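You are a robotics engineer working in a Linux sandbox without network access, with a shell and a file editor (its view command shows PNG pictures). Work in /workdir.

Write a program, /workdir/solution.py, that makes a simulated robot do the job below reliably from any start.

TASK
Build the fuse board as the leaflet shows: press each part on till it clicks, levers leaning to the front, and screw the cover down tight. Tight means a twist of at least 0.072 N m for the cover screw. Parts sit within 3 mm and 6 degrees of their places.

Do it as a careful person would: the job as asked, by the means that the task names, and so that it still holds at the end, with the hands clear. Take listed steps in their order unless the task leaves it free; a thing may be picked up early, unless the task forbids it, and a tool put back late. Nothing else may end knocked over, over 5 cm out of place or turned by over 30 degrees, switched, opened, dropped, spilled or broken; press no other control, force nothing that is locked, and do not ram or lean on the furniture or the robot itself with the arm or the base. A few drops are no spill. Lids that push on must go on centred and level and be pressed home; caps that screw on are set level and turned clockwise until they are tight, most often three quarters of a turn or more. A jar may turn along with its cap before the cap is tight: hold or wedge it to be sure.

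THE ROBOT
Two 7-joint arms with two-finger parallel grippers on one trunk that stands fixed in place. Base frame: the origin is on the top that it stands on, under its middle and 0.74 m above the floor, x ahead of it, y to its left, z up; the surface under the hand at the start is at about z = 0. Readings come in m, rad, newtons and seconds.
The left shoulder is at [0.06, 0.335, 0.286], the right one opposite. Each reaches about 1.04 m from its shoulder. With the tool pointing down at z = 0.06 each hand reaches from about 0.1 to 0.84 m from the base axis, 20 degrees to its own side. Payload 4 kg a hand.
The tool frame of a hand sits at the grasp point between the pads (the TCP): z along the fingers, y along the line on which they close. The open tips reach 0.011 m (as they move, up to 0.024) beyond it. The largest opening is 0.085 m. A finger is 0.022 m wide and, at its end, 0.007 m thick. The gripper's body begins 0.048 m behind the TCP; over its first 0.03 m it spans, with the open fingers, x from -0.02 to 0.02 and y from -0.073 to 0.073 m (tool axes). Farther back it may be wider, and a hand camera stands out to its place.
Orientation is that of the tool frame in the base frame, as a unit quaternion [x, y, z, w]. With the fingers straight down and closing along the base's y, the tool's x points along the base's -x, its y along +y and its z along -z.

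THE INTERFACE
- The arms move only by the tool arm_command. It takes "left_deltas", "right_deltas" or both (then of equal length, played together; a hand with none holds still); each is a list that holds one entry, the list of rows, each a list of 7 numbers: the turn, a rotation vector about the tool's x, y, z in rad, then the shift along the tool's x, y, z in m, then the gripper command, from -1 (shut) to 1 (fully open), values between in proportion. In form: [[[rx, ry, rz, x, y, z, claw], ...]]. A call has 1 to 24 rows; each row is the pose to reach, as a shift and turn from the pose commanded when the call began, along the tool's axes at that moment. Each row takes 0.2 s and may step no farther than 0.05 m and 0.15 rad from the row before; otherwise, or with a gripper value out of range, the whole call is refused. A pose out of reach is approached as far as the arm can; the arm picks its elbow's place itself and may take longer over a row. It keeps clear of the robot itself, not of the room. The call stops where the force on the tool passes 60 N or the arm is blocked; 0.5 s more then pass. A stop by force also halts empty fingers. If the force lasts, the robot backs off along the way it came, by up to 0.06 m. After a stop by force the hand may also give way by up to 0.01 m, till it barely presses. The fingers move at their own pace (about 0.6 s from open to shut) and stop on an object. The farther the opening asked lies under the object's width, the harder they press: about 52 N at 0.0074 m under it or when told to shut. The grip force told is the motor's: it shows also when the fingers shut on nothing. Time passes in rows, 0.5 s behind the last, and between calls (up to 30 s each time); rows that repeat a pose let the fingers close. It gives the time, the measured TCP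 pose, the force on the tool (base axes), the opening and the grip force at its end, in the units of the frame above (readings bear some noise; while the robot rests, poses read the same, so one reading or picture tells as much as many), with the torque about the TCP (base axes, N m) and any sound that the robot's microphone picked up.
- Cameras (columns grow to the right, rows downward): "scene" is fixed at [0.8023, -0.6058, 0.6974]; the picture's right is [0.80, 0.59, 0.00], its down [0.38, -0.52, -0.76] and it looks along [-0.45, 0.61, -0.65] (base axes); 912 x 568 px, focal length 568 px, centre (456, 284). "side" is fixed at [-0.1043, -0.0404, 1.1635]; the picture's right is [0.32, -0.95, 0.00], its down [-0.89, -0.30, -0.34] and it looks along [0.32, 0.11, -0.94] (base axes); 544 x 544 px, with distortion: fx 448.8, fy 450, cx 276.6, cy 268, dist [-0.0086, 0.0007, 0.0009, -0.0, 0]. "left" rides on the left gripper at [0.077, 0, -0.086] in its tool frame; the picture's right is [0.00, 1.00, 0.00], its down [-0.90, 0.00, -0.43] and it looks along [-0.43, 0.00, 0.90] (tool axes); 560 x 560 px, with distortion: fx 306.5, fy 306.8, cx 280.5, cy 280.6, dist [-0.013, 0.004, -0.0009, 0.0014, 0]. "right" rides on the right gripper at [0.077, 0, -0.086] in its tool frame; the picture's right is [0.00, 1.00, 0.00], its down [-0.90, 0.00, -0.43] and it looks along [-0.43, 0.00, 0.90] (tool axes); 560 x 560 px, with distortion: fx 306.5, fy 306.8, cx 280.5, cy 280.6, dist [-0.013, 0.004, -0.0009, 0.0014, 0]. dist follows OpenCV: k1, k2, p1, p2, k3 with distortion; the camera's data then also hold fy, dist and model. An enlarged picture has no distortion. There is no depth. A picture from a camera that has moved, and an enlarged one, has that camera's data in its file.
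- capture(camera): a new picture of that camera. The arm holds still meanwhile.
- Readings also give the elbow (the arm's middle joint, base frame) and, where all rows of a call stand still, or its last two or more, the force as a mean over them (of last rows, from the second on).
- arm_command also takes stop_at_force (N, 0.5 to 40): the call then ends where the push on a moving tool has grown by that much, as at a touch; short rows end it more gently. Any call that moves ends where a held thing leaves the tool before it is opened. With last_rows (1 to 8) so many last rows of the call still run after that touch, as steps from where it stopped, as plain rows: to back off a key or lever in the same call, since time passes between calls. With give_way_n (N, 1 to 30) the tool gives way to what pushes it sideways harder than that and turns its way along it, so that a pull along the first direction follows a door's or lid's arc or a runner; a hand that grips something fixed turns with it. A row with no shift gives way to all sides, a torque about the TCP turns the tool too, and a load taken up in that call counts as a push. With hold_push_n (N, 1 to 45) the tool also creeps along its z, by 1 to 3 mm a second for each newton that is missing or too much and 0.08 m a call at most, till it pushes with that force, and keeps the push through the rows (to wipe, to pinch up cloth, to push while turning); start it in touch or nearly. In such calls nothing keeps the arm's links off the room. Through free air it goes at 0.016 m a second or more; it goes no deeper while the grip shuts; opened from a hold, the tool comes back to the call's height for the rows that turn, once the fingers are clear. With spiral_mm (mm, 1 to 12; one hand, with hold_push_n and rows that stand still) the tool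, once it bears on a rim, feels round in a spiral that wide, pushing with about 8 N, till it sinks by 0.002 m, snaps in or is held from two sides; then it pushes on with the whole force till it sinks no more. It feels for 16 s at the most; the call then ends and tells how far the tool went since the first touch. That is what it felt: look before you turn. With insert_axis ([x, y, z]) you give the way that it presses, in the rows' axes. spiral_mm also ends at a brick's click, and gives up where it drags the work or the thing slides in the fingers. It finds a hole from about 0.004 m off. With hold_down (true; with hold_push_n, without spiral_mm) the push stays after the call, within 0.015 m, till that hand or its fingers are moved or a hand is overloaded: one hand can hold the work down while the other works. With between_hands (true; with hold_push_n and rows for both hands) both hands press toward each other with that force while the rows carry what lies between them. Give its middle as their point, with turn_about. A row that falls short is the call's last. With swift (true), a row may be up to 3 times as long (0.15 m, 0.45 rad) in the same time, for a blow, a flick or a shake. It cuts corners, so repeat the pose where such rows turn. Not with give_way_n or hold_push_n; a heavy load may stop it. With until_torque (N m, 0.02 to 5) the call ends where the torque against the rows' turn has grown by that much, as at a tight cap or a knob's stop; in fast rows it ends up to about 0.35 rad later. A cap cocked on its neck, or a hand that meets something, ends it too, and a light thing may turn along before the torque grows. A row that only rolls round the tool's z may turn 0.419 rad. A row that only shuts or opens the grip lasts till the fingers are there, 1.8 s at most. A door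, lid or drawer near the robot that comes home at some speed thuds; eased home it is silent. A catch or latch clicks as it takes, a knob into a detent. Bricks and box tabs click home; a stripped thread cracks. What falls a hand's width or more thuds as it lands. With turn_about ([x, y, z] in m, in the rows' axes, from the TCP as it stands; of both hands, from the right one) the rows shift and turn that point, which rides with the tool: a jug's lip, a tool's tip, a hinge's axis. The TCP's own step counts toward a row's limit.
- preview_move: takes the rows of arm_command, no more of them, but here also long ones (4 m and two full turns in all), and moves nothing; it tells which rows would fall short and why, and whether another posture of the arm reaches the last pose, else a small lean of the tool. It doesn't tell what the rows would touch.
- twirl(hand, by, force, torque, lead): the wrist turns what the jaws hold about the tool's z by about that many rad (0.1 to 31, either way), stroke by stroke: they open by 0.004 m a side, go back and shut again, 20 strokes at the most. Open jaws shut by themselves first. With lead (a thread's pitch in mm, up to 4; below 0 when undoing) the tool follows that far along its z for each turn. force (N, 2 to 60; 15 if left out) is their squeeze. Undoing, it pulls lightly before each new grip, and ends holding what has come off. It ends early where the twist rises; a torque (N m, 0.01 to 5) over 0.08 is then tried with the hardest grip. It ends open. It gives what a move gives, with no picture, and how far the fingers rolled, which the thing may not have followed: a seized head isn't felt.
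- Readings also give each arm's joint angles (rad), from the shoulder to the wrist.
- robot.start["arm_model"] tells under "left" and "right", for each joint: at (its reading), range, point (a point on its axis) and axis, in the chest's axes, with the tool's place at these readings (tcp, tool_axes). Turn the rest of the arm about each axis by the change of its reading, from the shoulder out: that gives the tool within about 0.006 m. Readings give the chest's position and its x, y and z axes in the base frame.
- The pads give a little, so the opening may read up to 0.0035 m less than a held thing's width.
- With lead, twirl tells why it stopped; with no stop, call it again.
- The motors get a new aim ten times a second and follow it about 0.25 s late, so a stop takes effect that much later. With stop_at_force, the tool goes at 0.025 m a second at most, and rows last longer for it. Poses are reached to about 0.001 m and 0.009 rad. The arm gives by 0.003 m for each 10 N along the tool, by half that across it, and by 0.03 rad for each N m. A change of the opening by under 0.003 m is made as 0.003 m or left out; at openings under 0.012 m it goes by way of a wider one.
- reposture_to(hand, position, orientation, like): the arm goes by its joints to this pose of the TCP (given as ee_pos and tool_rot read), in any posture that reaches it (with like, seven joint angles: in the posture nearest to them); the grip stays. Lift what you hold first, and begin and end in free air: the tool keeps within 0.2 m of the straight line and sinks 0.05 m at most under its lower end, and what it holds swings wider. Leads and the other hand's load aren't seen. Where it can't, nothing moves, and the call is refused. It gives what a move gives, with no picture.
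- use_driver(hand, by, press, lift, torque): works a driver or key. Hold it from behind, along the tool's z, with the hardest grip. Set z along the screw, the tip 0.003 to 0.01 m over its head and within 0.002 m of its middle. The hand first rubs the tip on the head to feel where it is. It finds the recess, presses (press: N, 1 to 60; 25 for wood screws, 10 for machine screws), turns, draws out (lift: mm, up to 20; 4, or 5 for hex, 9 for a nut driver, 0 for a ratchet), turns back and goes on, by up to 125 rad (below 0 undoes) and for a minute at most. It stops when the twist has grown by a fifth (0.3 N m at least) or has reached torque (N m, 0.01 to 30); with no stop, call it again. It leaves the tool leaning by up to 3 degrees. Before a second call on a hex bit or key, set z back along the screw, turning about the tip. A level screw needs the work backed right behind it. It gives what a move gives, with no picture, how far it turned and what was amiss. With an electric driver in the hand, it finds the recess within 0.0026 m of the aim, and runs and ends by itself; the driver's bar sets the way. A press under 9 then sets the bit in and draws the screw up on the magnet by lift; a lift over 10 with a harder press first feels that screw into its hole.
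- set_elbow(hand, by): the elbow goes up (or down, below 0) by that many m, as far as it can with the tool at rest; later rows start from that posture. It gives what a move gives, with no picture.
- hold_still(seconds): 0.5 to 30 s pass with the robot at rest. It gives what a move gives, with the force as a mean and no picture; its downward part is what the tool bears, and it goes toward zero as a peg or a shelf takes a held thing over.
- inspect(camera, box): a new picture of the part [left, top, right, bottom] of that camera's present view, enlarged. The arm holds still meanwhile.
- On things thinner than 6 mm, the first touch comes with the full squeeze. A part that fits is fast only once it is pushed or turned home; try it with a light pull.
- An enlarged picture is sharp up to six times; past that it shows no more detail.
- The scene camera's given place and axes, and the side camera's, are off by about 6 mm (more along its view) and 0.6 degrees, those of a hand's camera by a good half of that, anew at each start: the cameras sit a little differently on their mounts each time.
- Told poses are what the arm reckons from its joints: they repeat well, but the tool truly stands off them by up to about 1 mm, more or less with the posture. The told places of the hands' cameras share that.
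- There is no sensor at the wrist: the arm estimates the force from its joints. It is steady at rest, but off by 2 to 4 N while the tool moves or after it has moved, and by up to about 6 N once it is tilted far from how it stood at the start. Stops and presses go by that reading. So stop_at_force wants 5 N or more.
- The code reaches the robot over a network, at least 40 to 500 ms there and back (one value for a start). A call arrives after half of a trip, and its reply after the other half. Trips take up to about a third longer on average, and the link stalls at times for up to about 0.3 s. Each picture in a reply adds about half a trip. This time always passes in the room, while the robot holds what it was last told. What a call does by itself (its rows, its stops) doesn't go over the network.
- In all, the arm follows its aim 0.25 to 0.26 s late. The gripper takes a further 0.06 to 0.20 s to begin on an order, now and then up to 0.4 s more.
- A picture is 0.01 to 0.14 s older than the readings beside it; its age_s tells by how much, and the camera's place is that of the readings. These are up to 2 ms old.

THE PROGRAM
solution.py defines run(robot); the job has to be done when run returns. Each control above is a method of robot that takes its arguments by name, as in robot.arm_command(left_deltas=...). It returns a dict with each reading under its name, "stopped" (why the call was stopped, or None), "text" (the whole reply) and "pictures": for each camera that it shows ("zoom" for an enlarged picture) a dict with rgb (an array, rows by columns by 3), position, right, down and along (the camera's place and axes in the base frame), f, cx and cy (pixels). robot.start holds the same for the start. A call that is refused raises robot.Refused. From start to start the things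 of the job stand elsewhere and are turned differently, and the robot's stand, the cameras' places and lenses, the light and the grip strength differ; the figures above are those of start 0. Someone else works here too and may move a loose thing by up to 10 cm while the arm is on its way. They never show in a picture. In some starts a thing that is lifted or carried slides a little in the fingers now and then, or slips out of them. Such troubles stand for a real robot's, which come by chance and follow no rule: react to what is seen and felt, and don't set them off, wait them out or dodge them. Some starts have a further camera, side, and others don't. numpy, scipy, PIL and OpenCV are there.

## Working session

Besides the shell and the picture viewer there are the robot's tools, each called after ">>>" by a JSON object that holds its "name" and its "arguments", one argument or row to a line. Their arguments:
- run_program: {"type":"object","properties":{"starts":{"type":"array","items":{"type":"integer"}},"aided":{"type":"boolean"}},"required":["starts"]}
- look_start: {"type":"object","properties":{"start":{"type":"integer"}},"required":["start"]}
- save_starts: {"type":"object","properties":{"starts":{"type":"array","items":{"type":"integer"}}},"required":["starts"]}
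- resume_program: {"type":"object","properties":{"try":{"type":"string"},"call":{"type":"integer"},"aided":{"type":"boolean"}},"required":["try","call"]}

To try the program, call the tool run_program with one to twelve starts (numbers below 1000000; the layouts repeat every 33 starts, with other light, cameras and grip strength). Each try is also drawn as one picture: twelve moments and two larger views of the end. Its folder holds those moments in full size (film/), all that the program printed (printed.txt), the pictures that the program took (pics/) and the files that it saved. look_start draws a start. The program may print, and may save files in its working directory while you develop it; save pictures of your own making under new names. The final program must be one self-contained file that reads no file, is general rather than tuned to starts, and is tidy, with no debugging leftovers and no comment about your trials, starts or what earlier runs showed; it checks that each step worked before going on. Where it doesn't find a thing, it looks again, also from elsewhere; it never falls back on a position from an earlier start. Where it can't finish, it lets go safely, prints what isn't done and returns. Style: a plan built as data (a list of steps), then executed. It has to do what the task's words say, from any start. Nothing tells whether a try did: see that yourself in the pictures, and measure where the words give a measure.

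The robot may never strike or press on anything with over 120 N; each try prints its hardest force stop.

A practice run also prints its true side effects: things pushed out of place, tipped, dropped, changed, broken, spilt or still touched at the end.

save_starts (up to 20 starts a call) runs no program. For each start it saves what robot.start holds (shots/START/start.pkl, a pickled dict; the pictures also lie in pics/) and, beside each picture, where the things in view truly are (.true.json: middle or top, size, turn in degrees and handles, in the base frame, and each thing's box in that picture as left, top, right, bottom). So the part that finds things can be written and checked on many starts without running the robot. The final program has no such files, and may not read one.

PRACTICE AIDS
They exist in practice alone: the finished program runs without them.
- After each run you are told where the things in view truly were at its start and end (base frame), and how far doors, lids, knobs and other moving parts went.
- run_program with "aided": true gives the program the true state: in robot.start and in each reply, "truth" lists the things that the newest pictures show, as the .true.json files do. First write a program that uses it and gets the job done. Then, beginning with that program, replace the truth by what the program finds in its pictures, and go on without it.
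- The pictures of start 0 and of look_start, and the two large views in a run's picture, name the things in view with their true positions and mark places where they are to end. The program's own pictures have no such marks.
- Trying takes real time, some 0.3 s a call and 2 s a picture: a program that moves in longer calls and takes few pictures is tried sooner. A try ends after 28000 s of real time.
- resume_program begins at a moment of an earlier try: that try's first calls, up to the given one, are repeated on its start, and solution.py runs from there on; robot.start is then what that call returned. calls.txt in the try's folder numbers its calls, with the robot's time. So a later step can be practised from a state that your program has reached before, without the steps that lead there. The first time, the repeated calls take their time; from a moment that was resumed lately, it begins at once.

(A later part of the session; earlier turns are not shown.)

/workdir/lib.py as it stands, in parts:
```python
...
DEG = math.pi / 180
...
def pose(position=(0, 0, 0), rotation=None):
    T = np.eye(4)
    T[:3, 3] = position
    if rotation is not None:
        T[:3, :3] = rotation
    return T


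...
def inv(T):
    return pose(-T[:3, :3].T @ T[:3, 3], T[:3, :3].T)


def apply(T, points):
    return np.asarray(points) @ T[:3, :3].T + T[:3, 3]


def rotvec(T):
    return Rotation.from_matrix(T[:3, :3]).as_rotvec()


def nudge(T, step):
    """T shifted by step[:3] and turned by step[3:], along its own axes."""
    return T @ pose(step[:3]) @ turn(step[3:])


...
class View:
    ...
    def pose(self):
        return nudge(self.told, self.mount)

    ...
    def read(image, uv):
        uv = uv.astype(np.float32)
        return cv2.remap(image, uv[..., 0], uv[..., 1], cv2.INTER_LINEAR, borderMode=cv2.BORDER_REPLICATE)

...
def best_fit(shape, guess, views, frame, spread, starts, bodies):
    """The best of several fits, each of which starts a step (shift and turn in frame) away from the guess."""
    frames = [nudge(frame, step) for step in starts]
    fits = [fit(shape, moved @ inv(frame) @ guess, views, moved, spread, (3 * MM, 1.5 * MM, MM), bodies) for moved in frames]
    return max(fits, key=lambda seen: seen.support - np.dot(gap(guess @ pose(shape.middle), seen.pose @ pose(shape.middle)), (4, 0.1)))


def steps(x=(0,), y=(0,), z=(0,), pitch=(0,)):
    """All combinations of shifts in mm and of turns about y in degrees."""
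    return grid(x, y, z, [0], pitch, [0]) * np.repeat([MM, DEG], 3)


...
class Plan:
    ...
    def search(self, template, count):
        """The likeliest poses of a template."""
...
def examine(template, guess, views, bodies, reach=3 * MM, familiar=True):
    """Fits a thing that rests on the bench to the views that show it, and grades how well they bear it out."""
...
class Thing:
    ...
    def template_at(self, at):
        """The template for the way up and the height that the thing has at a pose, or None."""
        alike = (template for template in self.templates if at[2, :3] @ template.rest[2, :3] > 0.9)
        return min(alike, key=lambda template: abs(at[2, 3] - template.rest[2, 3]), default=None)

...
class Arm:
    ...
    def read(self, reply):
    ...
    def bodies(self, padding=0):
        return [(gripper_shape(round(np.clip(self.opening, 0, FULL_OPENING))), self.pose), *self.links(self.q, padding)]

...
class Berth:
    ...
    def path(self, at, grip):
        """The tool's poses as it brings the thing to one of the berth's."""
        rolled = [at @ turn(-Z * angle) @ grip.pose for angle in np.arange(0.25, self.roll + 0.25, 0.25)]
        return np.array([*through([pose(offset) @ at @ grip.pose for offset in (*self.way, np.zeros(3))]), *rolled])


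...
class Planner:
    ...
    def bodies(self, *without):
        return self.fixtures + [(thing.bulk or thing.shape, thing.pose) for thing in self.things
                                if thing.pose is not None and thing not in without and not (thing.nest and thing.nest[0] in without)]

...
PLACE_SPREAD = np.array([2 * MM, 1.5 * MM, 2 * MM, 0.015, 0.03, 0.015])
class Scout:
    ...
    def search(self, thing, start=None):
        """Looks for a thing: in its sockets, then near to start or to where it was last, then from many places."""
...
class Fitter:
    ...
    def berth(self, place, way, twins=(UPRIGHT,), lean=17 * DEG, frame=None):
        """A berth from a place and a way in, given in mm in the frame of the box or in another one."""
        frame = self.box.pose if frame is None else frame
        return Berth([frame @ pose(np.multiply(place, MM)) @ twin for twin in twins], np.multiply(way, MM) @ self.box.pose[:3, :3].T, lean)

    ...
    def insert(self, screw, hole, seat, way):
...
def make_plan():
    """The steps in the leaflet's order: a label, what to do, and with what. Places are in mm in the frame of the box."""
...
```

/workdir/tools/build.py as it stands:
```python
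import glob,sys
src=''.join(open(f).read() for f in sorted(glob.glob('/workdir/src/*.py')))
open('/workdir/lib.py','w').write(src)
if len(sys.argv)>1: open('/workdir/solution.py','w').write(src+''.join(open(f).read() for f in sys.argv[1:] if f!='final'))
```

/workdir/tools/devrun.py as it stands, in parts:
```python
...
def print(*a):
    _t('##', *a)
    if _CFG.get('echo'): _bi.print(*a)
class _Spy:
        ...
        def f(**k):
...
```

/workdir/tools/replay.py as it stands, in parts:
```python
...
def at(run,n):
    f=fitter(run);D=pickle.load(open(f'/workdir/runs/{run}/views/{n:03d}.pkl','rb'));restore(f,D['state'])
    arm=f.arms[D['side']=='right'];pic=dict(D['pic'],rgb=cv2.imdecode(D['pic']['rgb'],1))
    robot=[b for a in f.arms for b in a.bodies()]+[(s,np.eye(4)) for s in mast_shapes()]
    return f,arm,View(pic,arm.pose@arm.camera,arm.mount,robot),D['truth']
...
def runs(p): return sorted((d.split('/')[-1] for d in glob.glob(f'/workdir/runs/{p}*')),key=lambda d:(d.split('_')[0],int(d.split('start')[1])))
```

```bash
cd /workdir && cat src/d_vision.py src/d_vision_search.py
```

```text
# ---------------------------------------------------------------- pictures, and fitting shapes to them

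EDGE_SLOPE = 0.04
SIZE_SPREAD = 0.4 * MM              # by how much a thing may be larger or smaller than its shape
MOUNT_SPREAD = np.array([2.5 * MM, 2.5 * MM, 4 * MM, 0.005, 0.005, 0.005])
ARM_SPREAD = np.array([0.4 * MM, 0.4 * MM, 0.4 * MM, 0.003, 0.003, 0.002])


def in_sight(eye, points, bodies):
    """Which points none of the bodies hides from eye."""
    seen = np.ones(len(points), bool)
    for shape, T in bodies:
        if seen.any():
            local = apply(inv(T), np.vstack([eye, points[seen]]))
            seen[seen] = (1 - shape.cast(local[0], local[1:])[0]) * np.linalg.norm(local[1:] - local[0], axis=1) < 1.5 * MM
    return seen


class View:
    """A picture from a hand's camera. The camera's mount is shared, so that a better one corrects old views too."""

    def __init__(self, picture, told, mount, robot=()):
        self.picture, self.told, self.mount, self.robot = picture, told, mount, robot
        self.focal = np.array([picture["f"], picture.get("fy", picture["f"])])
        self.centre = np.array([picture["cx"], picture["cy"]]) - 0.5
        self.size = np.array(picture["rgb"].shape[1::-1])

    @cached_property
    def shade(self):
        return np.log(cv2.GaussianBlur(self.picture["rgb"].astype(np.float32), (0, 0), 0.7) + 12)

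    @property
    def pose(self):
        return nudge(self.told, self.mount)

    @cached_property
    def tints(self):
        return tints(self)

    def project(self, points):
        local = apply(inv(self.pose), points)
        flat = np.clip(local[..., :2] / np.maximum(local[..., 2:], 1e-3), -1.6, 1.6)
        k1, k2, p1, p2, _ = self.picture.get("dist", np.zeros(5))
        square = (flat ** 2).sum(-1, keepdims=True)
        flat = flat * (1 + k1 * square + k2 * square ** 2 + 2 * (flat @ (p2, p1))[..., None]) + square * (p2, p1)
        return self.centre + self.focal * flat

    def grain(self, point):
        """The width of a pixel at a point."""
        return np.linalg.norm(point - self.told[:3, 3]) / self.focal[0]

    def shows(self, points, bodies=()):
        """Which points are in the picture and hidden neither by the robot nor by the given bodies."""
        uv = self.project(points)
        seen = ((uv > 3) & (uv < self.size - 4)).all(-1)
        seen[seen] = in_sight(self.pose[:3, 3], points[seen], (*self.robot, *bodies))
        return seen

    @staticmethod
    def read(image, uv):
        uv = uv.astype(np.float32)
        return cv2.remap(image, uv[..., 0], uv[..., 1], cv2.INTER_LINEAR, borderMode=cv2.BORDER_REPLICATE)

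    def edges(self, shape, T, reach, bodies):
        """For points on the shape's outline: how a motion moves them across it, and the edges that lie within reach."""
        grain = self.grain(apply(T, shape.middle))
        points, along, weight = shape.outline(apply(inv(T), self.pose[:3, 3]), max(5 * grain, shape.radius / 40))
        points, along = apply(T, points), along @ T[:3, :3].T
        seen = self.shows(points, bodies)
        if seen.sum() < 8:
            return None
        points, along = points[seen], along[seen]
        uv = self.project(points)
        motion = (self.project(points[:, None] + 1e-4 * np.eye(3)) - uv[:, None]) / 1e-4
        tangent = unit(np.einsum("ij,ijk->ik", along, motion))
        normal = tangent[:, ::-1] * (-1, 1)
        ticks = np.arange(-(far := math.ceil(max(reach / grain, 1.5) + 1)), far + 0.1, 0.5)
        across = uv[:, None] + ticks[:, None] * normal[:, None]
        profile = sum(self.read(self.shade, across + k * tangent[:, None]) for k in (-1.5, 0, 1.5)) / 3
        slope = np.linalg.norm(profile[:, 2:] - profile[:, :-2], axis=2)
        before, here, after = slope[:, :-2], slope[:, 1:-1], slope[:, 2:]
        peak = (here > before) & (here >= after)
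        places = ticks[2:-2] + np.where(peak, 0.25 * (before - after) / np.minimum(before - 2 * here + after, -1e-9), 0)
        strengths = peak * here ** 2 / (here ** 2 + EDGE_SLOPE ** 2)
        return points, np.einsum("ijk,ik->ij", motion, normal), places, strengths, weight[seen], np.full(len(uv), grain)


@dataclass
class Fit:
    pose: np.ndarray
    support: float = 0.0            # the share of the outline that has an edge under it
    doubt: np.ndarray = None        # the covariance of the shift and turn in the frame of the fit


def fit(shape, guess, views, frame, spread, reaches, bodies=()):
    """Moves a shape till its outline lies on the edges in the views. spread: how far it may shift and turn in frame."""
    move, result = np.zeros(6), Fit(guess, 0.0, np.diag(np.square(spread)))
    for reach in reaches:
        found = [e for view in views if (e := view.edges(shape, result.pose, reach, bodies))]
        if not found:
            return Fit(result.pose, 0.0, result.doubt)
        width = max(e[2].shape[1] for e in found)
        points, across, weight, grain = (np.concatenate([e[i] for e in found]) for i in (0, 1, 4, 5))
        places, strengths = (np.vstack([np.pad(e[i], ((0, 0), (0, width - e[i].shape[1]))) for e in found]) for i in (2, 3))
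        swell = (across * (points - apply(result.pose, shape.middle))).sum(1) * SIZE_SPREAD / shape.radius
        moved = nudge(frame, move * spread)
        across = across @ moved[:3, :3]
        J = np.column_stack([np.hstack([across, np.cross(apply(inv(moved), points), across)]) * spread, swell])
        step = np.zeros(7)
        for share in (0.6, 0.5, 0.4, 0.3, 0.25, 0.2, 0.15, 0.1, 0.1):
            blur = np.maximum(share * reach / grain, 0.7)
            misses = places - (J @ step)[:, None]
            pulls = strengths * np.exp(-0.5 * (misses / blur[:, None]) ** 2)
            scale = 0.25 * weight / (pulls.sum(1) + 0.15) / blur ** 2
            stiffness = J.T @ (J * (scale * pulls.sum(1))[:, None]) + np.eye(7)
            step += np.linalg.solve(stiffness, J.T @ (scale * (pulls * misses).sum(1)) - np.append(move, 0) - step)
        move += step[:6]
        tolerance = np.maximum(0.8, 0.3 * MM / grain)[:, None]
        result = Fit(nudge(frame, move * spread) @ inv(frame) @ guess,
                     np.average((strengths * np.exp(-0.5 * (misses / tolerance) ** 2)).max(1), weights=weight),
                     np.linalg.inv(stiffness)[:6, :6] * np.outer(spread, spread))
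    return result


def best_fit(shape, guess, views, frame, spread, starts, bodies):
    """The best of several fits, each of which starts a step (shift and turn in frame) away from the guess."""
    frames = [nudge(frame, step) for step in starts]
    fits = [fit(shape, moved @ inv(frame) @ guess, views, moved, spread, (3 * MM, 1.5 * MM, MM), bodies) for moved in frames]
    return max(fits, key=lambda seen: seen.support - np.dot(gap(guess @ pose(shape.middle), seen.pose @ pose(shape.middle)), (4, 0.1)))


def steps(x=(0,), y=(0,), z=(0,), pitch=(0,)):
    """All combinations of shifts in mm and of turns about y in degrees."""
    return grid(x, y, z, [0], pitch, [0]) * np.repeat([MM, DEG], 3)


def calibrate(box, sightings, mounts):
    """The place of the box and the cameras' mounts that agree best with all its sightings; mounts are changed in place."""
    def place(x):
        return box @ shift(x[0], x[1]) @ turn(Z * x[2])

    def misses(x):
        guessed = dict(zip(mounts, x[3:].reshape(-1, 6)))
        rows = [(x[3:].reshape(-1, 6) / MOUNT_SPREAD).ravel()]
        for side, told, seen, doubt in sightings:
            error = inv(place(x)) @ nudge(told, guessed[side]) @ seen
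            rows.append(np.linalg.solve(np.linalg.cholesky(doubt + np.diag(ARM_SPREAD ** 2)), [*error[:3, 3], *rotvec(error)]))
        return np.concatenate(rows)

    x = least_squares(misses, np.concatenate([np.zeros(3), *mounts.values()]), loss="soft_l1", f_scale=2, x_scale=1e-3).x
    for mount, better in zip(mounts.values(), x[3:].reshape(-1, 6)):
        mount[:] = better
    return place(x)


# ---------------------------------------------------------------- finding things on the bench

WOOD = np.array([0.17, -0.28])
HUES = {"blue": (-0.3, 0.52), "green": (-0.5, -0.46), "purple": (0.33, 0.55), "red": (0.75, -0.02), "orange": (0.56, -0.56),
        "yellow": (0.17, -0.95), "brass": (0.18, -0.7), "copper": (0.42, -0.48)}
SHADES = {"white": (0, 0, 0.2, 2), "paper": (0.03, -0.04, -0.3, 2), "grey": (0, 0, -0.15, 0.4), "steel": (0.03, -0.05, -0.1, 2),
          "dark": (0.02, -0.02, -2, -0.15), "black": (0.02, -0.02, -3, -0.05), "cream": (0.12, -0.28, 0.25, 2),
          "timber": (0.19, -0.32, 0, 0.5), "glare": (0.02, -0.08, 0.5, 3), "metal": (0.04, -0.08, -3, 3)}
BENCH = np.array([[-0.2, -0.75], [1.2, 0.9]])
SMALL = 0.02                        # the radius under which a thing shows well only in enlarged pictures


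def tints(view):
    """For each pixel its hue and its brightness, both against the wood around it. In shadow, all takes on more of the wood's hue."""
    def around(values, share):
        total, count = (cv2.GaussianBlur(weight * part, (0, 0), 7) + 0.02 * (weight * part).mean()
                        for weight, part in ((share + 1e-6, values), (share + 1e-6, 1)))
        return cv2.resize(total / count, light.shape[::-1])

    hue, light = view.shade[..., [0, 2]] - view.shade[..., 1:2], view.shade.mean(2)
    hues, lights, wood = hue[::4, ::4], light[::4, ::4], np.array([0.2, -0.33])
    for width in (0.09, 0.06, 0.04):
        lit = np.exp(-0.5 * ((hues - wood) ** 2).sum(2) / width ** 2) * (lights > 4)
        wood = (np.tensordot(lit, hues, 2) + 50 * wood) / (lit.sum() + 50)
    warmth = np.clip((hues - wood) @ WOOD / (WOOD @ WOOD), -0.1, 1.2)
    wooden = np.exp(-0.5 * ((hues - wood - warmth[..., None] * WOOD) ** 2).sum(2) / 0.04 ** 2) * (lights > 3.6)
    return np.dstack([hue - wood + WOOD * (1 - around(warmth, wooden)[..., None]), light - around(lights, lit)]).astype(np.float32)


def likeness(tint, colour):
    """How much tints look like a colour, from 0 to 1."""
    if colour in HUES:
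        hue = np.float32(HUES[colour])
        strength = np.clip(tint[..., :2] @ (hue / (hue @ hue)), 0.75, 2.5)
        miss = (tint[..., :2] - strength[..., None] * hue) / (0.14 * strength[..., None])
        return np.maximum(np.exp(-0.5 * (miss[..., 0] ** 2 + miss[..., 1] ** 2)), 0.5 * likeness(tint, "glare") if colour == "brass" else 0)
    red, blue, darkest, brightest = SHADES[colour]
    miss = ((tint[..., 0] - red) ** 2 + (tint[..., 1] - blue) ** 2) / 0.11 ** 2
    return np.exp(-0.5 * (miss + ((tint[..., 2] - np.clip(tint[..., 2], darkest, brightest)) / 0.13) ** 2))


def faded(tint, colour):
    """Where glare or shadow may have made a colour into these tints."""
    return tint[..., 2] > 0.1 if colour in HUES else np.linalg.norm(tint[..., :2] - WOOD / 2, axis=-1) < 0.25


class Template:
    """How a shape looks from above in one of its resting poses: spots of colour and bits of edge."""

    def __init__(self, shape, rest, badge):
        self.shape, self.rest, self.badge, self.floor = shape, rest, badge, round(shape.lowest(rest), 3)
        self.cell = (1 if shape.radius < SMALL else 2.5 if shape.radius < 0.08 else 4 if shape.radius < 0.2 else 8) * MM
        corners = apply(rest, shape.vertices)
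        self.reach = np.linalg.norm(corners[:, :2], axis=1).max()
        ticks = np.arange(-self.reach, self.reach, self.cell / 2)
        eye, targets = apply(inv(rest), Z), apply(inv(rest), grid(ticks, ticks, [0]))
        depth, face = shape.cast(eye, targets)
        self.spots = {}
        for colour in sorted(set(shape.colours[face]) & {*HUES, *SHADES}):
            mask = ((shape.colours[face] == colour) & (shape.planes[face, :3] @ rest[2, :3] > 0.4)).reshape(len(ticks), -1)
            inward = cv2.distanceTransform(mask.astype(np.uint8), cv2.DIST_L2, 3).ravel()
            core = np.flatnonzero(inward >= max(min(2, inward.max()), 0.5))
            if len(core):
                core = np.random.default_rng(0).permutation(core)[:16]
                self.spots[colour] = eye + depth[core, None] * (targets[core] - eye)
        points, along, weight = shape.outline(eye, 2 * self.cell)
        along = along @ rest[:3, :3].T
        weight = np.cumsum(weight * np.linalg.norm(along[:, :2], axis=1))
        picks = np.searchsorted(weight, np.linspace(0, weight[-1], 50)[1:-1])
        self.rim, self.slant = points[picks], np.arctan2(along[picks, 1], along[picks, 0])

    def tone(self, T, view, bodies, familiar):
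        """For each colour, the likeness of the picture at its spots that show. A familiar thing may be in bad light."""
        found = {}
        for colour, spots in self.spots.items():
            seen = view.shows(spots := apply(T, spots), [(self.shape, T), *bodies])
            if seen.any():
                tint = view.read(view.tints, view.project(spots[seen])[None])[0]
                found[colour] = np.maximum(likeness(tint, colour), 0.4 * familiar * faded(tint, colour))
        return found

    def alone(self, T, view):
        """How well it stands out from plain ground all round it, from 0 to 1."""
        outline = cv2.convexHull(np.int32(np.round(view.project(apply(T, self.shape.vertices)))))
        away = cv2.distanceTransform(cv2.fillConvexPoly(np.ones(view.size[::-1], np.uint8), outline, 0), cv2.DIST_L2, 3)
        ground = view.tints[np.abs(away * view.grain(T[:3, 3]) - 3 * MM) < 1.5 * MM]
        own = view.read(view.tints, view.project(apply(T, np.vstack([*self.spots.values()])))[None])[0]
        ground, own = (np.linalg.norm((tint - np.median(ground, axis=0)) / (0.08, 0.08, 0.4), axis=1) < 1 for tint in (ground, own))
        return ground.mean() ** 2 * (1 - own.mean())


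class Plan:
    """A view redrawn from straight above, for any height over the bench."""

    def __init__(self, view, cell, middle, span, bodies):
        self.view, self.cell, self.bodies, self.layers, self.maps, self.floors = view, cell, bodies, {}, {}, {}
        self.corner, self.size = middle[:2] - span, np.full(2, 4 * math.ceil(span / cell / 2))
        blur = 0.3 * cell / view.grain(middle)
        self.tints, self.shade = (cv2.GaussianBlur(image, (0, 0), blur) for image in (view.tints, view.shade))

    def spread(self, function, height):
        """A smooth function of points, over the whole plan."""
        ticks = (np.arange(self.size[0] // 4) * 4 + 1.5) * self.cell
        values = function(grid(self.corner[0] + ticks, self.corner[1] + ticks, [height]))
        return cv2.resize(values.reshape(len(ticks), len(ticks), -1).astype(np.float32), None, fx=4, fy=4)

    def free(self, measure, height):
        """Where the plan lies outside all bodies at a height."""
        return self.spread(lambda points: np.all([measure(shape, apply(inv(T), points)) > 0 for shape, T in self.bodies]
                                                 + [np.ones(len(points))], axis=0), height) > 0.5

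    def vacant(self, floor):
        """Where a thing may lie at a height: on the open bench, or on top of something."""
        if floor not in self.floors:
            self.floors[floor] = self.free(Shape.beyond, 5 * MM) if floor < 2 * MM else \
                self.free(Shape.distance, floor + 4 * MM) & ~self.free(Shape.distance, floor - 1.5 * MM)
        return self.floors[floor]

    def layer(self, level):
        if level not in self.layers:
            uv, seen = (self.spread(function, level * self.cell) for function in (self.view.project, self.view.shows))
            shade = self.view.read(self.shade, uv)
            dx, dy = (cv2.Sobel(shade, -1, *order, scale=1 / 8) for order in ((0, 1), (1, 0)))
            xx, yy, xy = (cv2.transform(a * b, np.ones((1, 3))) for a, b in ((dx, dx), (dy, dy), (dx, dy)))
            total = xx + yy + 4 * EDGE_SLOPE ** 2
            self.layers[level] = self.view.read(self.tints, uv), (yy - xx) / total, -2 * xy / total, seen > 0.9
        return self.layers[level]

    def evidence(self, level, feature, border):
        """A map, from 0 to 255, for a colour or for edges of one slant, given in eighths of a half turn."""
        if (key := (level, feature, border)) not in self.maps:
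            tint, straight, skew, seen = self.layer(level)
            value = likeness(tint, feature) if isinstance(feature, str) else \
                straight * math.cos(feature * math.pi / 4) + skew * math.sin(feature * math.pi / 4)
            self.maps[key] = np.pad((255 * np.where(seen, value, 0.25)).astype(np.int16), border, constant_values=64)
        return self.maps[key]

    def search(self, template, count):
        """The likeliest poses of a template."""
        if not (vacant := self.vacant(template.floor)).any():
            return []
        border = 16 * math.ceil(template.reach / self.cell / 16 + 0.1)
        yaws = np.linspace(0, 2 * math.pi, 4 * math.ceil(template.reach / self.cell * 0.8), endpoint=False)

        def total(points, features, T):
            cells = np.round(apply(T, points) / self.cell).astype(int)
            added = np.zeros(self.size, np.int16)
            for (i, j, level), feature in zip(cells, features):
                added += self.evidence(level, feature, border)[border + i:, border + j:][:self.size[0], :self.size[1]]
            return added * np.float32(1 / 255 / len(cells))

        scores = []
        for yaw in yaws:
            T = turn(Z * yaw) @ template.rest
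            colour = sum(total(spots, itertools.repeat(colour), T) for colour, spots in template.spots.items())
            slants = np.round((template.slant + yaw) * 8 / math.pi).astype(int) % 8
            scores.append(colour / len(template.spots) + 1.5 * total(template.rim, slants, T))
        scores, poses, clear = np.array(scores) * vacant, [], max(3, int(0.3 * template.reach / self.cell))
        for _ in range(count):
            k, i, j = np.unravel_index(scores.argmax(), scores.shape)
            if scores[k, i, j] < 0.75:
                break
            poses.append(shift(*self.corner + self.cell * np.array([i, j])) @ turn(Z * yaws[k]) @ template.rest)
            scores[np.abs(wrap(yaws - yaws[k])) < 0.6, max(i - clear, 0):i + clear + 1, max(j - clear, 0):j + clear + 1] = 0
        return poses


@dataclass
class Sighting:
    grade: float
    pose: np.ndarray
    template: Template
    shown: float
    support: float = 0.0


def examine(template, guess, views, bodies, reach=3 * MM, familiar=True):
    """Fits a thing that rests on the bench to the views that show it, and grades how well they bear it out."""
    middle = apply(guess, template.shape.middle)
    shown = [view.shows(apply(guess, template.rim[::3]), bodies).mean() for view in views]
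    ranks = np.argsort([-share ** 2 / view.grain(middle) for share, view in zip(shown, views)])[:3]
    views = [views[i] for i in ranks if shown[i] > max(0.2, 0.6 * max(shown))]
    spread = np.array([reach, reach, 0, 0, 0, reach / template.shape.radius])
    result = fit(template.shape, guess, views, pose(middle), spread, (reach, reach / 2), bodies)
    tones = [template.tone(result.pose, view, bodies, familiar) for view in views]
    means = {colour: np.concatenate(values).mean() + 0.03
             for colour in template.spots if (values := [each[colour] for each in tones if colour in each])}
    tone = math.prod(means.values()) ** (1 / len(means)) if means else 0.0
    if template.badge in template.spots:
        tone *= math.sqrt(means.get(template.badge, 0.6 if familiar else 0.1))
    if template.shape.radius < SMALL and views:
        tone *= template.alone(result.pose, views[0]) * max(shown) ** 4
    return Sighting(result.support * math.sqrt(tone), result.pose, template, max(shown), result.support)
```

```bash
cd /workdir && cat > tmp/d55.py <<'EOF'
import sys,re,time; sys.path.insert(0,'/workdir/tools')
from replay import *
plan={kw.get('name'):kw for _,_,kw in make_plan()}
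for run in runs('062'):
    L=open(f'runs/{run}/trace.txt').read().split('\n')
    for i,l in enumerate(L):
        m=re.search(r'FELL (.*?) \d+ op.*view (\d+) (\[.*?\])',l)
        if not m: continue
        ns=[]
        for l2 in L[i+1:]:
            if 'sits' in l2: res=l2.split('sits')[1]; break
            if (k:=re.search(r'look \w+ (\d+)',l2)): ns.append(int(k[1]))
        ns=ns[-3:]
        views=[at(run,n)[2] for n in ns]; f,arm,v,T=at(run,ns[-1]); t=f.things[m[1]]; kw=plan[m[1]]
        A=f.berth(kw['place'],kw['way']).poses[0]; B=f.planner.bodies(t); tp=t.template_at(A); R=f.box.pose[:3,:3]
        t0=time.time()
        c=sorted((examine(tp,nudge(A,s),views,B) for s in steps(x=range(-18,19,6),z=range(0,19,3))),key=lambda e:-e.grade)
        out=[]
        for seen in c[:5]:
            fr=seen.pose@pose(t.shape.middle)
            ti=best_fit(t.shape,seen.pose,views,fr,2*PLACE_SPREAD,steps(),B)
            ti=best_fit(t.shape,ti.pose,views,ti.pose@pose(t.shape.middle),PLACE_SPREAD,steps(),B)
            out.append(examine(tp,ti.pose,views,B))
        b=max(out,key=lambda e:e.grade)
        print(run,m[1],'true',m[3],'| g0 %.2f g %.2f sup %.2f'%(c[0].grade,b.grade,b.support),((apply(b.pose,t.shape.middle)-apply(A,t.shape.middle))@R*1000).round(1),(rotvec(b.pose@inv(A))@R/DEG).round(1),'%.1fs'%(time.time()-t0),'| was',res.split(m[1])[1][:6])
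EOF
python tools/build.py && python tmp/d55.py
```

```text
062_start8 green bar true [-3.   0.2  4.2] | g0 0.37 g 0.63 sup 0.64 [-2.5 -0.6  3.5] [ 2.8  4.  -4. ] 3.8s | was  False
062_start9 blue bar true [-0.1  0.6  1.1] | g0 0.53 g 0.54 sup 0.65 [-0.3  0.4  0.6] [ 0.4 -0.1  0. ] 3.8s | was  True 
062_start9 grey breaker true [-4.8  0.3  0. ] | g0 0.62 g 0.65 sup 0.69 [-4.4 -0.1 -0.7] [-0.3  0.2 -0.7] 3.8s | was  True 
062_start9 cover true [0.2 0.4 0. ] | g0 0.45 g 0.53 sup 0.63 [-0.5 -0.1 -1.6] [-0.1  0.1 -0.2] 9.3s | was  True 
062_start10 green bar true [0.  1.  1.1] | g0 0.55 g 0.61 sup 0.68 [0.3 1.1 1. ] [ 2.3 -0.4  0.4] 3.6s | was  True 
062_start10 blank true [-1.9 -0.1 15. ] | g0 0.38 g 0.47 sup 0.55 [ 0.5  0.2 14.3] [0.2 4.7 2.6] 3.1s | was  False
062_start11 surge module true [-2.7 -0.6 -0.2] | g0 0.53 g 0.55 sup 0.70 [-2.6 -0.4 -0.5] [-0.3  0.3  1.9] 3.8s | was  True 
062_start11 cover true [-0.7  2.4  5. ] | g0 0.45 g 0.65 sup 0.72 [-1.   1.5  5.1] [-3.3  0.1  0.1] 8.7s | was  True 
062_start12 yellow breaker true [-5.  -0.1  0. ] | g0 0.65 g 0.67 sup 0.74 [-5.2  0.4 -0.3] [ 0.4 -0.1  1.1] 3.9s | was  True 
062_start12 cover true [-1.  1.  4.] | g0 0.49 g 0.71 sup 0.73 [-0.6  1.3  2.3] [ 0.1 -1.8  0.3] 8.8s | was  True 
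062_start13 green bar true [0.2 0.2 1.1] | g0 0.58 g 0.70 sup 0.77 [ 0.3 -0.   1.6] [-0.  -0.1  0.3] 4.0s | was  True 
062_start13 blue bar true [-11.8   0.3   3.1] | g0 0.46 g 0.67 sup 0.78 [-12.4   0.3   3.7] [-0.3  4.6 -0.8] 3.9s | was  True 
062_start13 cover true [0.3 1.2 0. ] | g0 0.64 g 0.69 sup 0.70 [ 0.9  0.6 -1.4] [-0.1 -0.1 -0.4] 8.5s | was  True 
062_start14 busbar true [ 0.3 -0.3  1. ] | g0 0.73 g 0.77 sup 0.82 [-0.3 -0.4  0.3] [-1.2  0.1  0.1] 3.6s | was  True 
062_start14 cover true [-0.7 -0.3  0. ] | g0 0.54 g 0.68 sup 0.69 [-1.2 -1.2 -1.7] [-0.1  0.4  0.1] 8.6s | was  True 
062_start15 green bar true [ 0.2 -0.1  1.1] | g0 0.66 g 0.67 sup 0.74 [0.  0.5 0.2] [ 0.4 -0.4  0.3] 3.8s | was  True 
062_start15 earth leakage trip true [ 0.3 -1.   6. ] | g0 0.58 g 0.69 sup 0.74 [ 0.2 -0.3  4.5] [0.7 2.2 0.3] 4.0s | was  True 
062_start15 cover true [ 0.3 -1.   0. ] | g0 0.63 g 0.64 sup 0.64 [-1.4 -1.  -0.1] [ 0.1 -0.1  0.1] 8.2s | was  True 
062_start16 blue bar true [-0.4  0.4  1.1] | g0 0.54 g 0.65 sup 0.75 [-0.1 -0.   1.5] [-0.  -0.2 -0.4] 3.6s | was  True 
062_start16 purple breaker true [-6.2  0.3  0. ] | g0 0.71 g 0.72 sup 0.79 [-5.3  0.3 -0.4] [-0.1 -0.  -0.8] 3.5s | was  True 
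062_start16 cover true [0.8 1.3 5. ] | g0 0.42 g 0.70 sup 0.79 [0.8 0.8 2.9] [-3.4 -0.   0. ] 7.9s | was  False
062_start22 cover true [-0.9 -1.   0. ] | g0 0.69 g 0.71 sup 0.71 [-0.6 -1.3  0.5] [-0.1  0.1  0.2] 7.8s | was  True 
```

```bash
cd /workdir && cat > tmp/d56.py <<'EOF'
import sys,re,time; sys.path.insert(0,'/workdir/tools')
from replay import *
steps_=[kw for _,_,kw in make_plan() if kw.get('place') is not None and 'way' in kw]
names=[kw['name'] for kw in steps_]
for run in runs('062'):
    L=open(f'runs/{run}/trace.txt').read().split('\n')
    for i,l in enumerate(L):
        m=re.search(r'FELL (.*?) \d+ op.*view (\d+) (\[.*?\])',l)
        if not m or m[1]=='cover': continue
        ns=[]
        for l2 in L[i+1:]:
            if 'sits' in l2: break
            if (k:=re.search(r'look \w+ (\d+)',l2)): ns.append(int(k[1]))
        ns=ns[-3:]
        views=[at(run,n)[2] for n in ns]; f,arm,v,T=at(run,ns[-1])
        own=f.things[m[1]]; own.pose=f.berth(steps_[names.index(m[1])]['place'],steps_[names.index(m[1])]['way']).poses[0]
        for kw in steps_[names.index(m[1])+1:][:2]+steps_[-3:]:
            if names.index(kw['name'])<=names.index(m[1]): continue
            t=f.things[kw['name']]
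            A=f.berth(kw['place'],kw['way']).poses[0]; B=f.planner.bodies(t); tp=t.template_at(A); R=f.box.pose[:3,:3]
            c=sorted((examine(tp,nudge(A,s),views,B) for s in steps(x=range(-18,19,6),z=range(0,19,3))),key=lambda e:-e.grade)
            out=[]
            for seen in c[:3]:
                fr=seen.pose@pose(t.shape.middle)
                ti=best_fit(t.shape,seen.pose,views,fr,2*PLACE_SPREAD,steps(),B)
                ti=best_fit(t.shape,ti.pose,views,ti.pose@pose(t.shape.middle),PLACE_SPREAD,steps(),B)
                out.append(examine(tp,ti.pose,views,B))
            b=max(out,key=lambda e:e.grade)
            print(run,'after',m[1],'absent',kw['name'],'| g0 %.2f g %.2f sup %.2f'%(c[0].grade,b.grade,b.support),((apply(b.pose,t.shape.middle)-apply(A,t.shape.middle))@R*1000).round(1))
EOF
python tmp/d56.py
```

```text
062_start8 after green bar absent blue bar | g0 0.21 g 0.25 sup 0.37 [-17.7   2.5   7. ]
062_start8 after green bar absent isolator | g0 0.18 g 0.19 sup 0.40 [21.1 -1.4  6.6]
062_start8 after green bar absent blank | g0 0.24 g 0.25 sup 0.33 [-17.9   0.1  16.2]
062_start8 after green bar absent busbar | g0 0.13 g 0.14 sup 0.31 [13.1  2.8  1.8]
062_start8 after green bar absent cover | g0 0.29 g 0.30 sup 0.41 [ 6.2 -1.  12.4]
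062_start9 after blue bar absent isolator | g0 0.11 g 0.12 sup 0.32 [ 3.2 -1.8 19.5]
062_start9 after blue bar absent surge module | g0 0.12 g 0.13 sup 0.27 [-9.7 -2.3 15.2]
062_start9 after blue bar absent blank | g0 0.21 g 0.23 sup 0.30 [-13.5   1.2   7. ]
062_start9 after blue bar absent busbar | g0 0.14 g 0.16 sup 0.28 [18.2 -0.8 18.2]
062_start9 after blue bar absent cover | g0 0.22 g 0.25 sup 0.38 [-4.8 -2.2 10.1]
062_start9 after grey breaker absent yellow breaker | g0 0.37 g 0.39 sup 0.70 [13.6 -0.2 -0.7]
062_start9 after grey breaker absent green breaker | g0 0.11 g 0.12 sup 0.40 [12.7  0.8  0.7]
062_start9 after grey breaker absent blank | g0 0.25 g 0.27 sup 0.33 [-13.7   0.6  19.1]
062_start9 after grey breaker absent busbar | g0 0.21 g 0.23 sup 0.40 [19.   0.8 -0.3]
062_start9 after grey breaker absent cover | g0 0.16 g 0.18 sup 0.29 [-6.  -0.2  9.6]
062_start10 after green bar absent blue bar | g0 0.21 g 0.23 sup 0.42 [-4.1  2.4  5.7]
062_start10 after green bar absent isolator | g0 0.09 g 0.10 sup 0.28 [-5.8 -0.2 17.6]
062_start10 after green bar absent blank | g0 0.27 g 0.28 sup 0.38 [19.2 -1.6 -0.3]
062_start10 after green bar absent busbar | g0 0.13 g 0.13 sup 0.24 [-12.5   0.1  18.4]
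062_start10 after green bar absent cover | g0 0.24 g 0.25 sup 0.34 [15.9  0.1 14.7]
062_start10 after blank absent busbar | g0 0.30 g 0.29 sup 0.50 [5.8 0.4 2.1]
062_start10 after blank absent cover | g0 0.13 g 0.15 sup 0.30 [ 1.1 -0.7  9.3]
062_start10 after blank absent busbar | g0 0.30 g 0.29 sup 0.50 [5.8 0.4 2.1]
062_start10 after blank absent cover | g0 0.13 g 0.15 sup 0.30 [ 1.1 -0.7  9.3]
062_start11 after surge module absent earth leakage trip | g0 0.26 g 0.29 sup 0.38 [-3.2 -1.  19.6]
062_start11 after surge module absent purple breaker | g0 0.11 g 0.12 sup 0.31 [18.5 -1.3  0.5]
062_start11 after surge module absent blank | g0 0.27 g 0.29 sup 0.35 [19.5 -0.3 -0.8]
062_start11 after surge module absent busbar | g0 0.14 g 0.16 sup 0.33 [19.2  2.7  0.4]
062_start11 after surge module absent cover | g0 0.20 g 0.21 sup 0.32 [19.6  0.6 -1.1]
062_start12 after yellow breaker absent green breaker | g0 0.41 g 0.41 sup 0.74 [13.1  0.2 -0.2]
062_start12 after yellow breaker absent blank | g0 0.28 g 0.33 sup 0.47 [10.9  0.5  1.6]
062_start12 after yellow breaker absent blank | g0 0.28 g 0.33 sup 0.47 [10.9  0.5  1.6]
062_start12 after yellow breaker absent busbar | g0 0.29 g 0.32 sup 0.49 [19.4 -0.9  1.5]
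062_start12 after yellow breaker absent cover | g0 0.13 g 0.14 sup 0.32 [18.3  1.1  5.7]
062_start13 after green bar absent blue bar | g0 0.23 g 0.23 sup 0.34 [-17.8  -2.2   8.9]
062_start13 after green bar absent isolator | g0 0.08 g 0.08 sup 0.25 [17.9 -0.9 12.2]
062_start13 after green bar absent blank | g0 0.28 g 0.29 sup 0.37 [10.7 -1.  12. ]
062_start13 after green bar absent busbar | g0 0.13 g 0.13 sup 0.27 [-17.9   0.5  19. ]
062_start13 after green bar absent cover | g0 0.21 g 0.22 sup 0.34 [17.7 -1.  13.3]
062_start13 after blue bar absent isolator | g0 0.12 g 0.12 sup 0.29 [16.2 -1.4 19.6]
062_start13 after blue bar absent surge module | g0 0.13 g 0.14 sup 0.33 [-16.7  -3.   -2.7]
062_start13 after blue bar absent blank | g0 0.28 g 0.29 sup 0.37 [17.2  2.2 11.2]
062_start13 after blue bar absent busbar | g0 0.18 g 0.18 sup 0.34 [-19.7  -2.   17.6]
062_start13 after blue bar absent cover | g0 0.21 g 0.22 sup 0.35 [14.3 -1.1 12.3]
062_start14 after busbar absent cover | g0 0.15 g 0.15 sup 0.31 [-19.6   1.2   2.4]
062_start14 after busbar absent cover | g0 0.15 g 0.15 sup 0.31 [-19.6   1.2   2.4]
062_start15 after green bar absent blue bar | g0 0.22 g 0.22 sup 0.31 [-18.1  -0.9   9.1]
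062_start15 after green bar absent isolator | g0 0.08 g 0.09 sup 0.24 [-19.6  -0.6   1.2]
062_start15 after green bar absent blank | g0 0.27 g 0.31 sup 0.36 [11.7  0.5 19.9]
062_start15 after green bar absent busbar | g0 0.17 g 0.19 sup 0.31 [ 7.  -1.3 19.5]
062_start15 after green bar absent cover | g0 0.27 g 0.28 sup 0.38 [12.7 -1.8 11.4]
062_start15 after earth leakage trip absent purple breaker | g0 0.17 g 0.22 sup 0.55 [18.2 -0.3  4.8]
062_start15 after earth leakage trip absent blue breaker | g0 0.12 g 0.13 sup 0.41 [18.7 -0.8  6.5]
062_start15 after earth leakage trip absent blank | g0 0.23 g 0.29 sup 0.38 [19.9  0.2 -1.9]
062_start15 after earth leakage trip absent busbar | g0 0.16 g 0.18 sup 0.32 [18.   0.8  2.9]
062_start15 after earth leakage trip absent cover | g0 0.18 g 0.21 sup 0.34 [-1.  -0.1 -2.3]
062_start16 after blue bar absent isolator | g0 0.11 g 0.12 sup 0.33 [11.4  1.2 11.3]
062_start16 after blue bar absent surge module | g0 0.11 g 0.11 sup 0.26 [-4.6  1.3 11.3]
062_start16 after blue bar absent blank | g0 0.24 g 0.26 sup 0.31 [19.6  0.  -1.4]
062_start16 after blue bar absent busbar | g0 0.18 g 0.18 sup 0.32 [18.1 -0.9 19.3]
062_start16 after blue bar absent cover | g0 0.20 g 0.22 sup 0.34 [-0.   0.3 14. ]
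062_start16 after purple breaker absent blue breaker | g0 0.19 g 0.19 sup 0.46 [12.9  0.3 15.3]
062_start16 after purple breaker absent grey breaker | g0 0.26 g 0.29 sup 0.43 [11.6 -3.1  1.3]
062_start16 after purple breaker absent blank | g0 0.28 g 0.31 sup 0.39 [-5.9 -0.8 19.1]
062_start16 after purple breaker absent busbar | g0 0.19 g 0.21 sup 0.38 [18.  -1.4 -0.1]
062_start16 after purple breaker absent cover | g0 0.19 g 0.20 sup 0.33 [-13.6   1.2   5.5]
```

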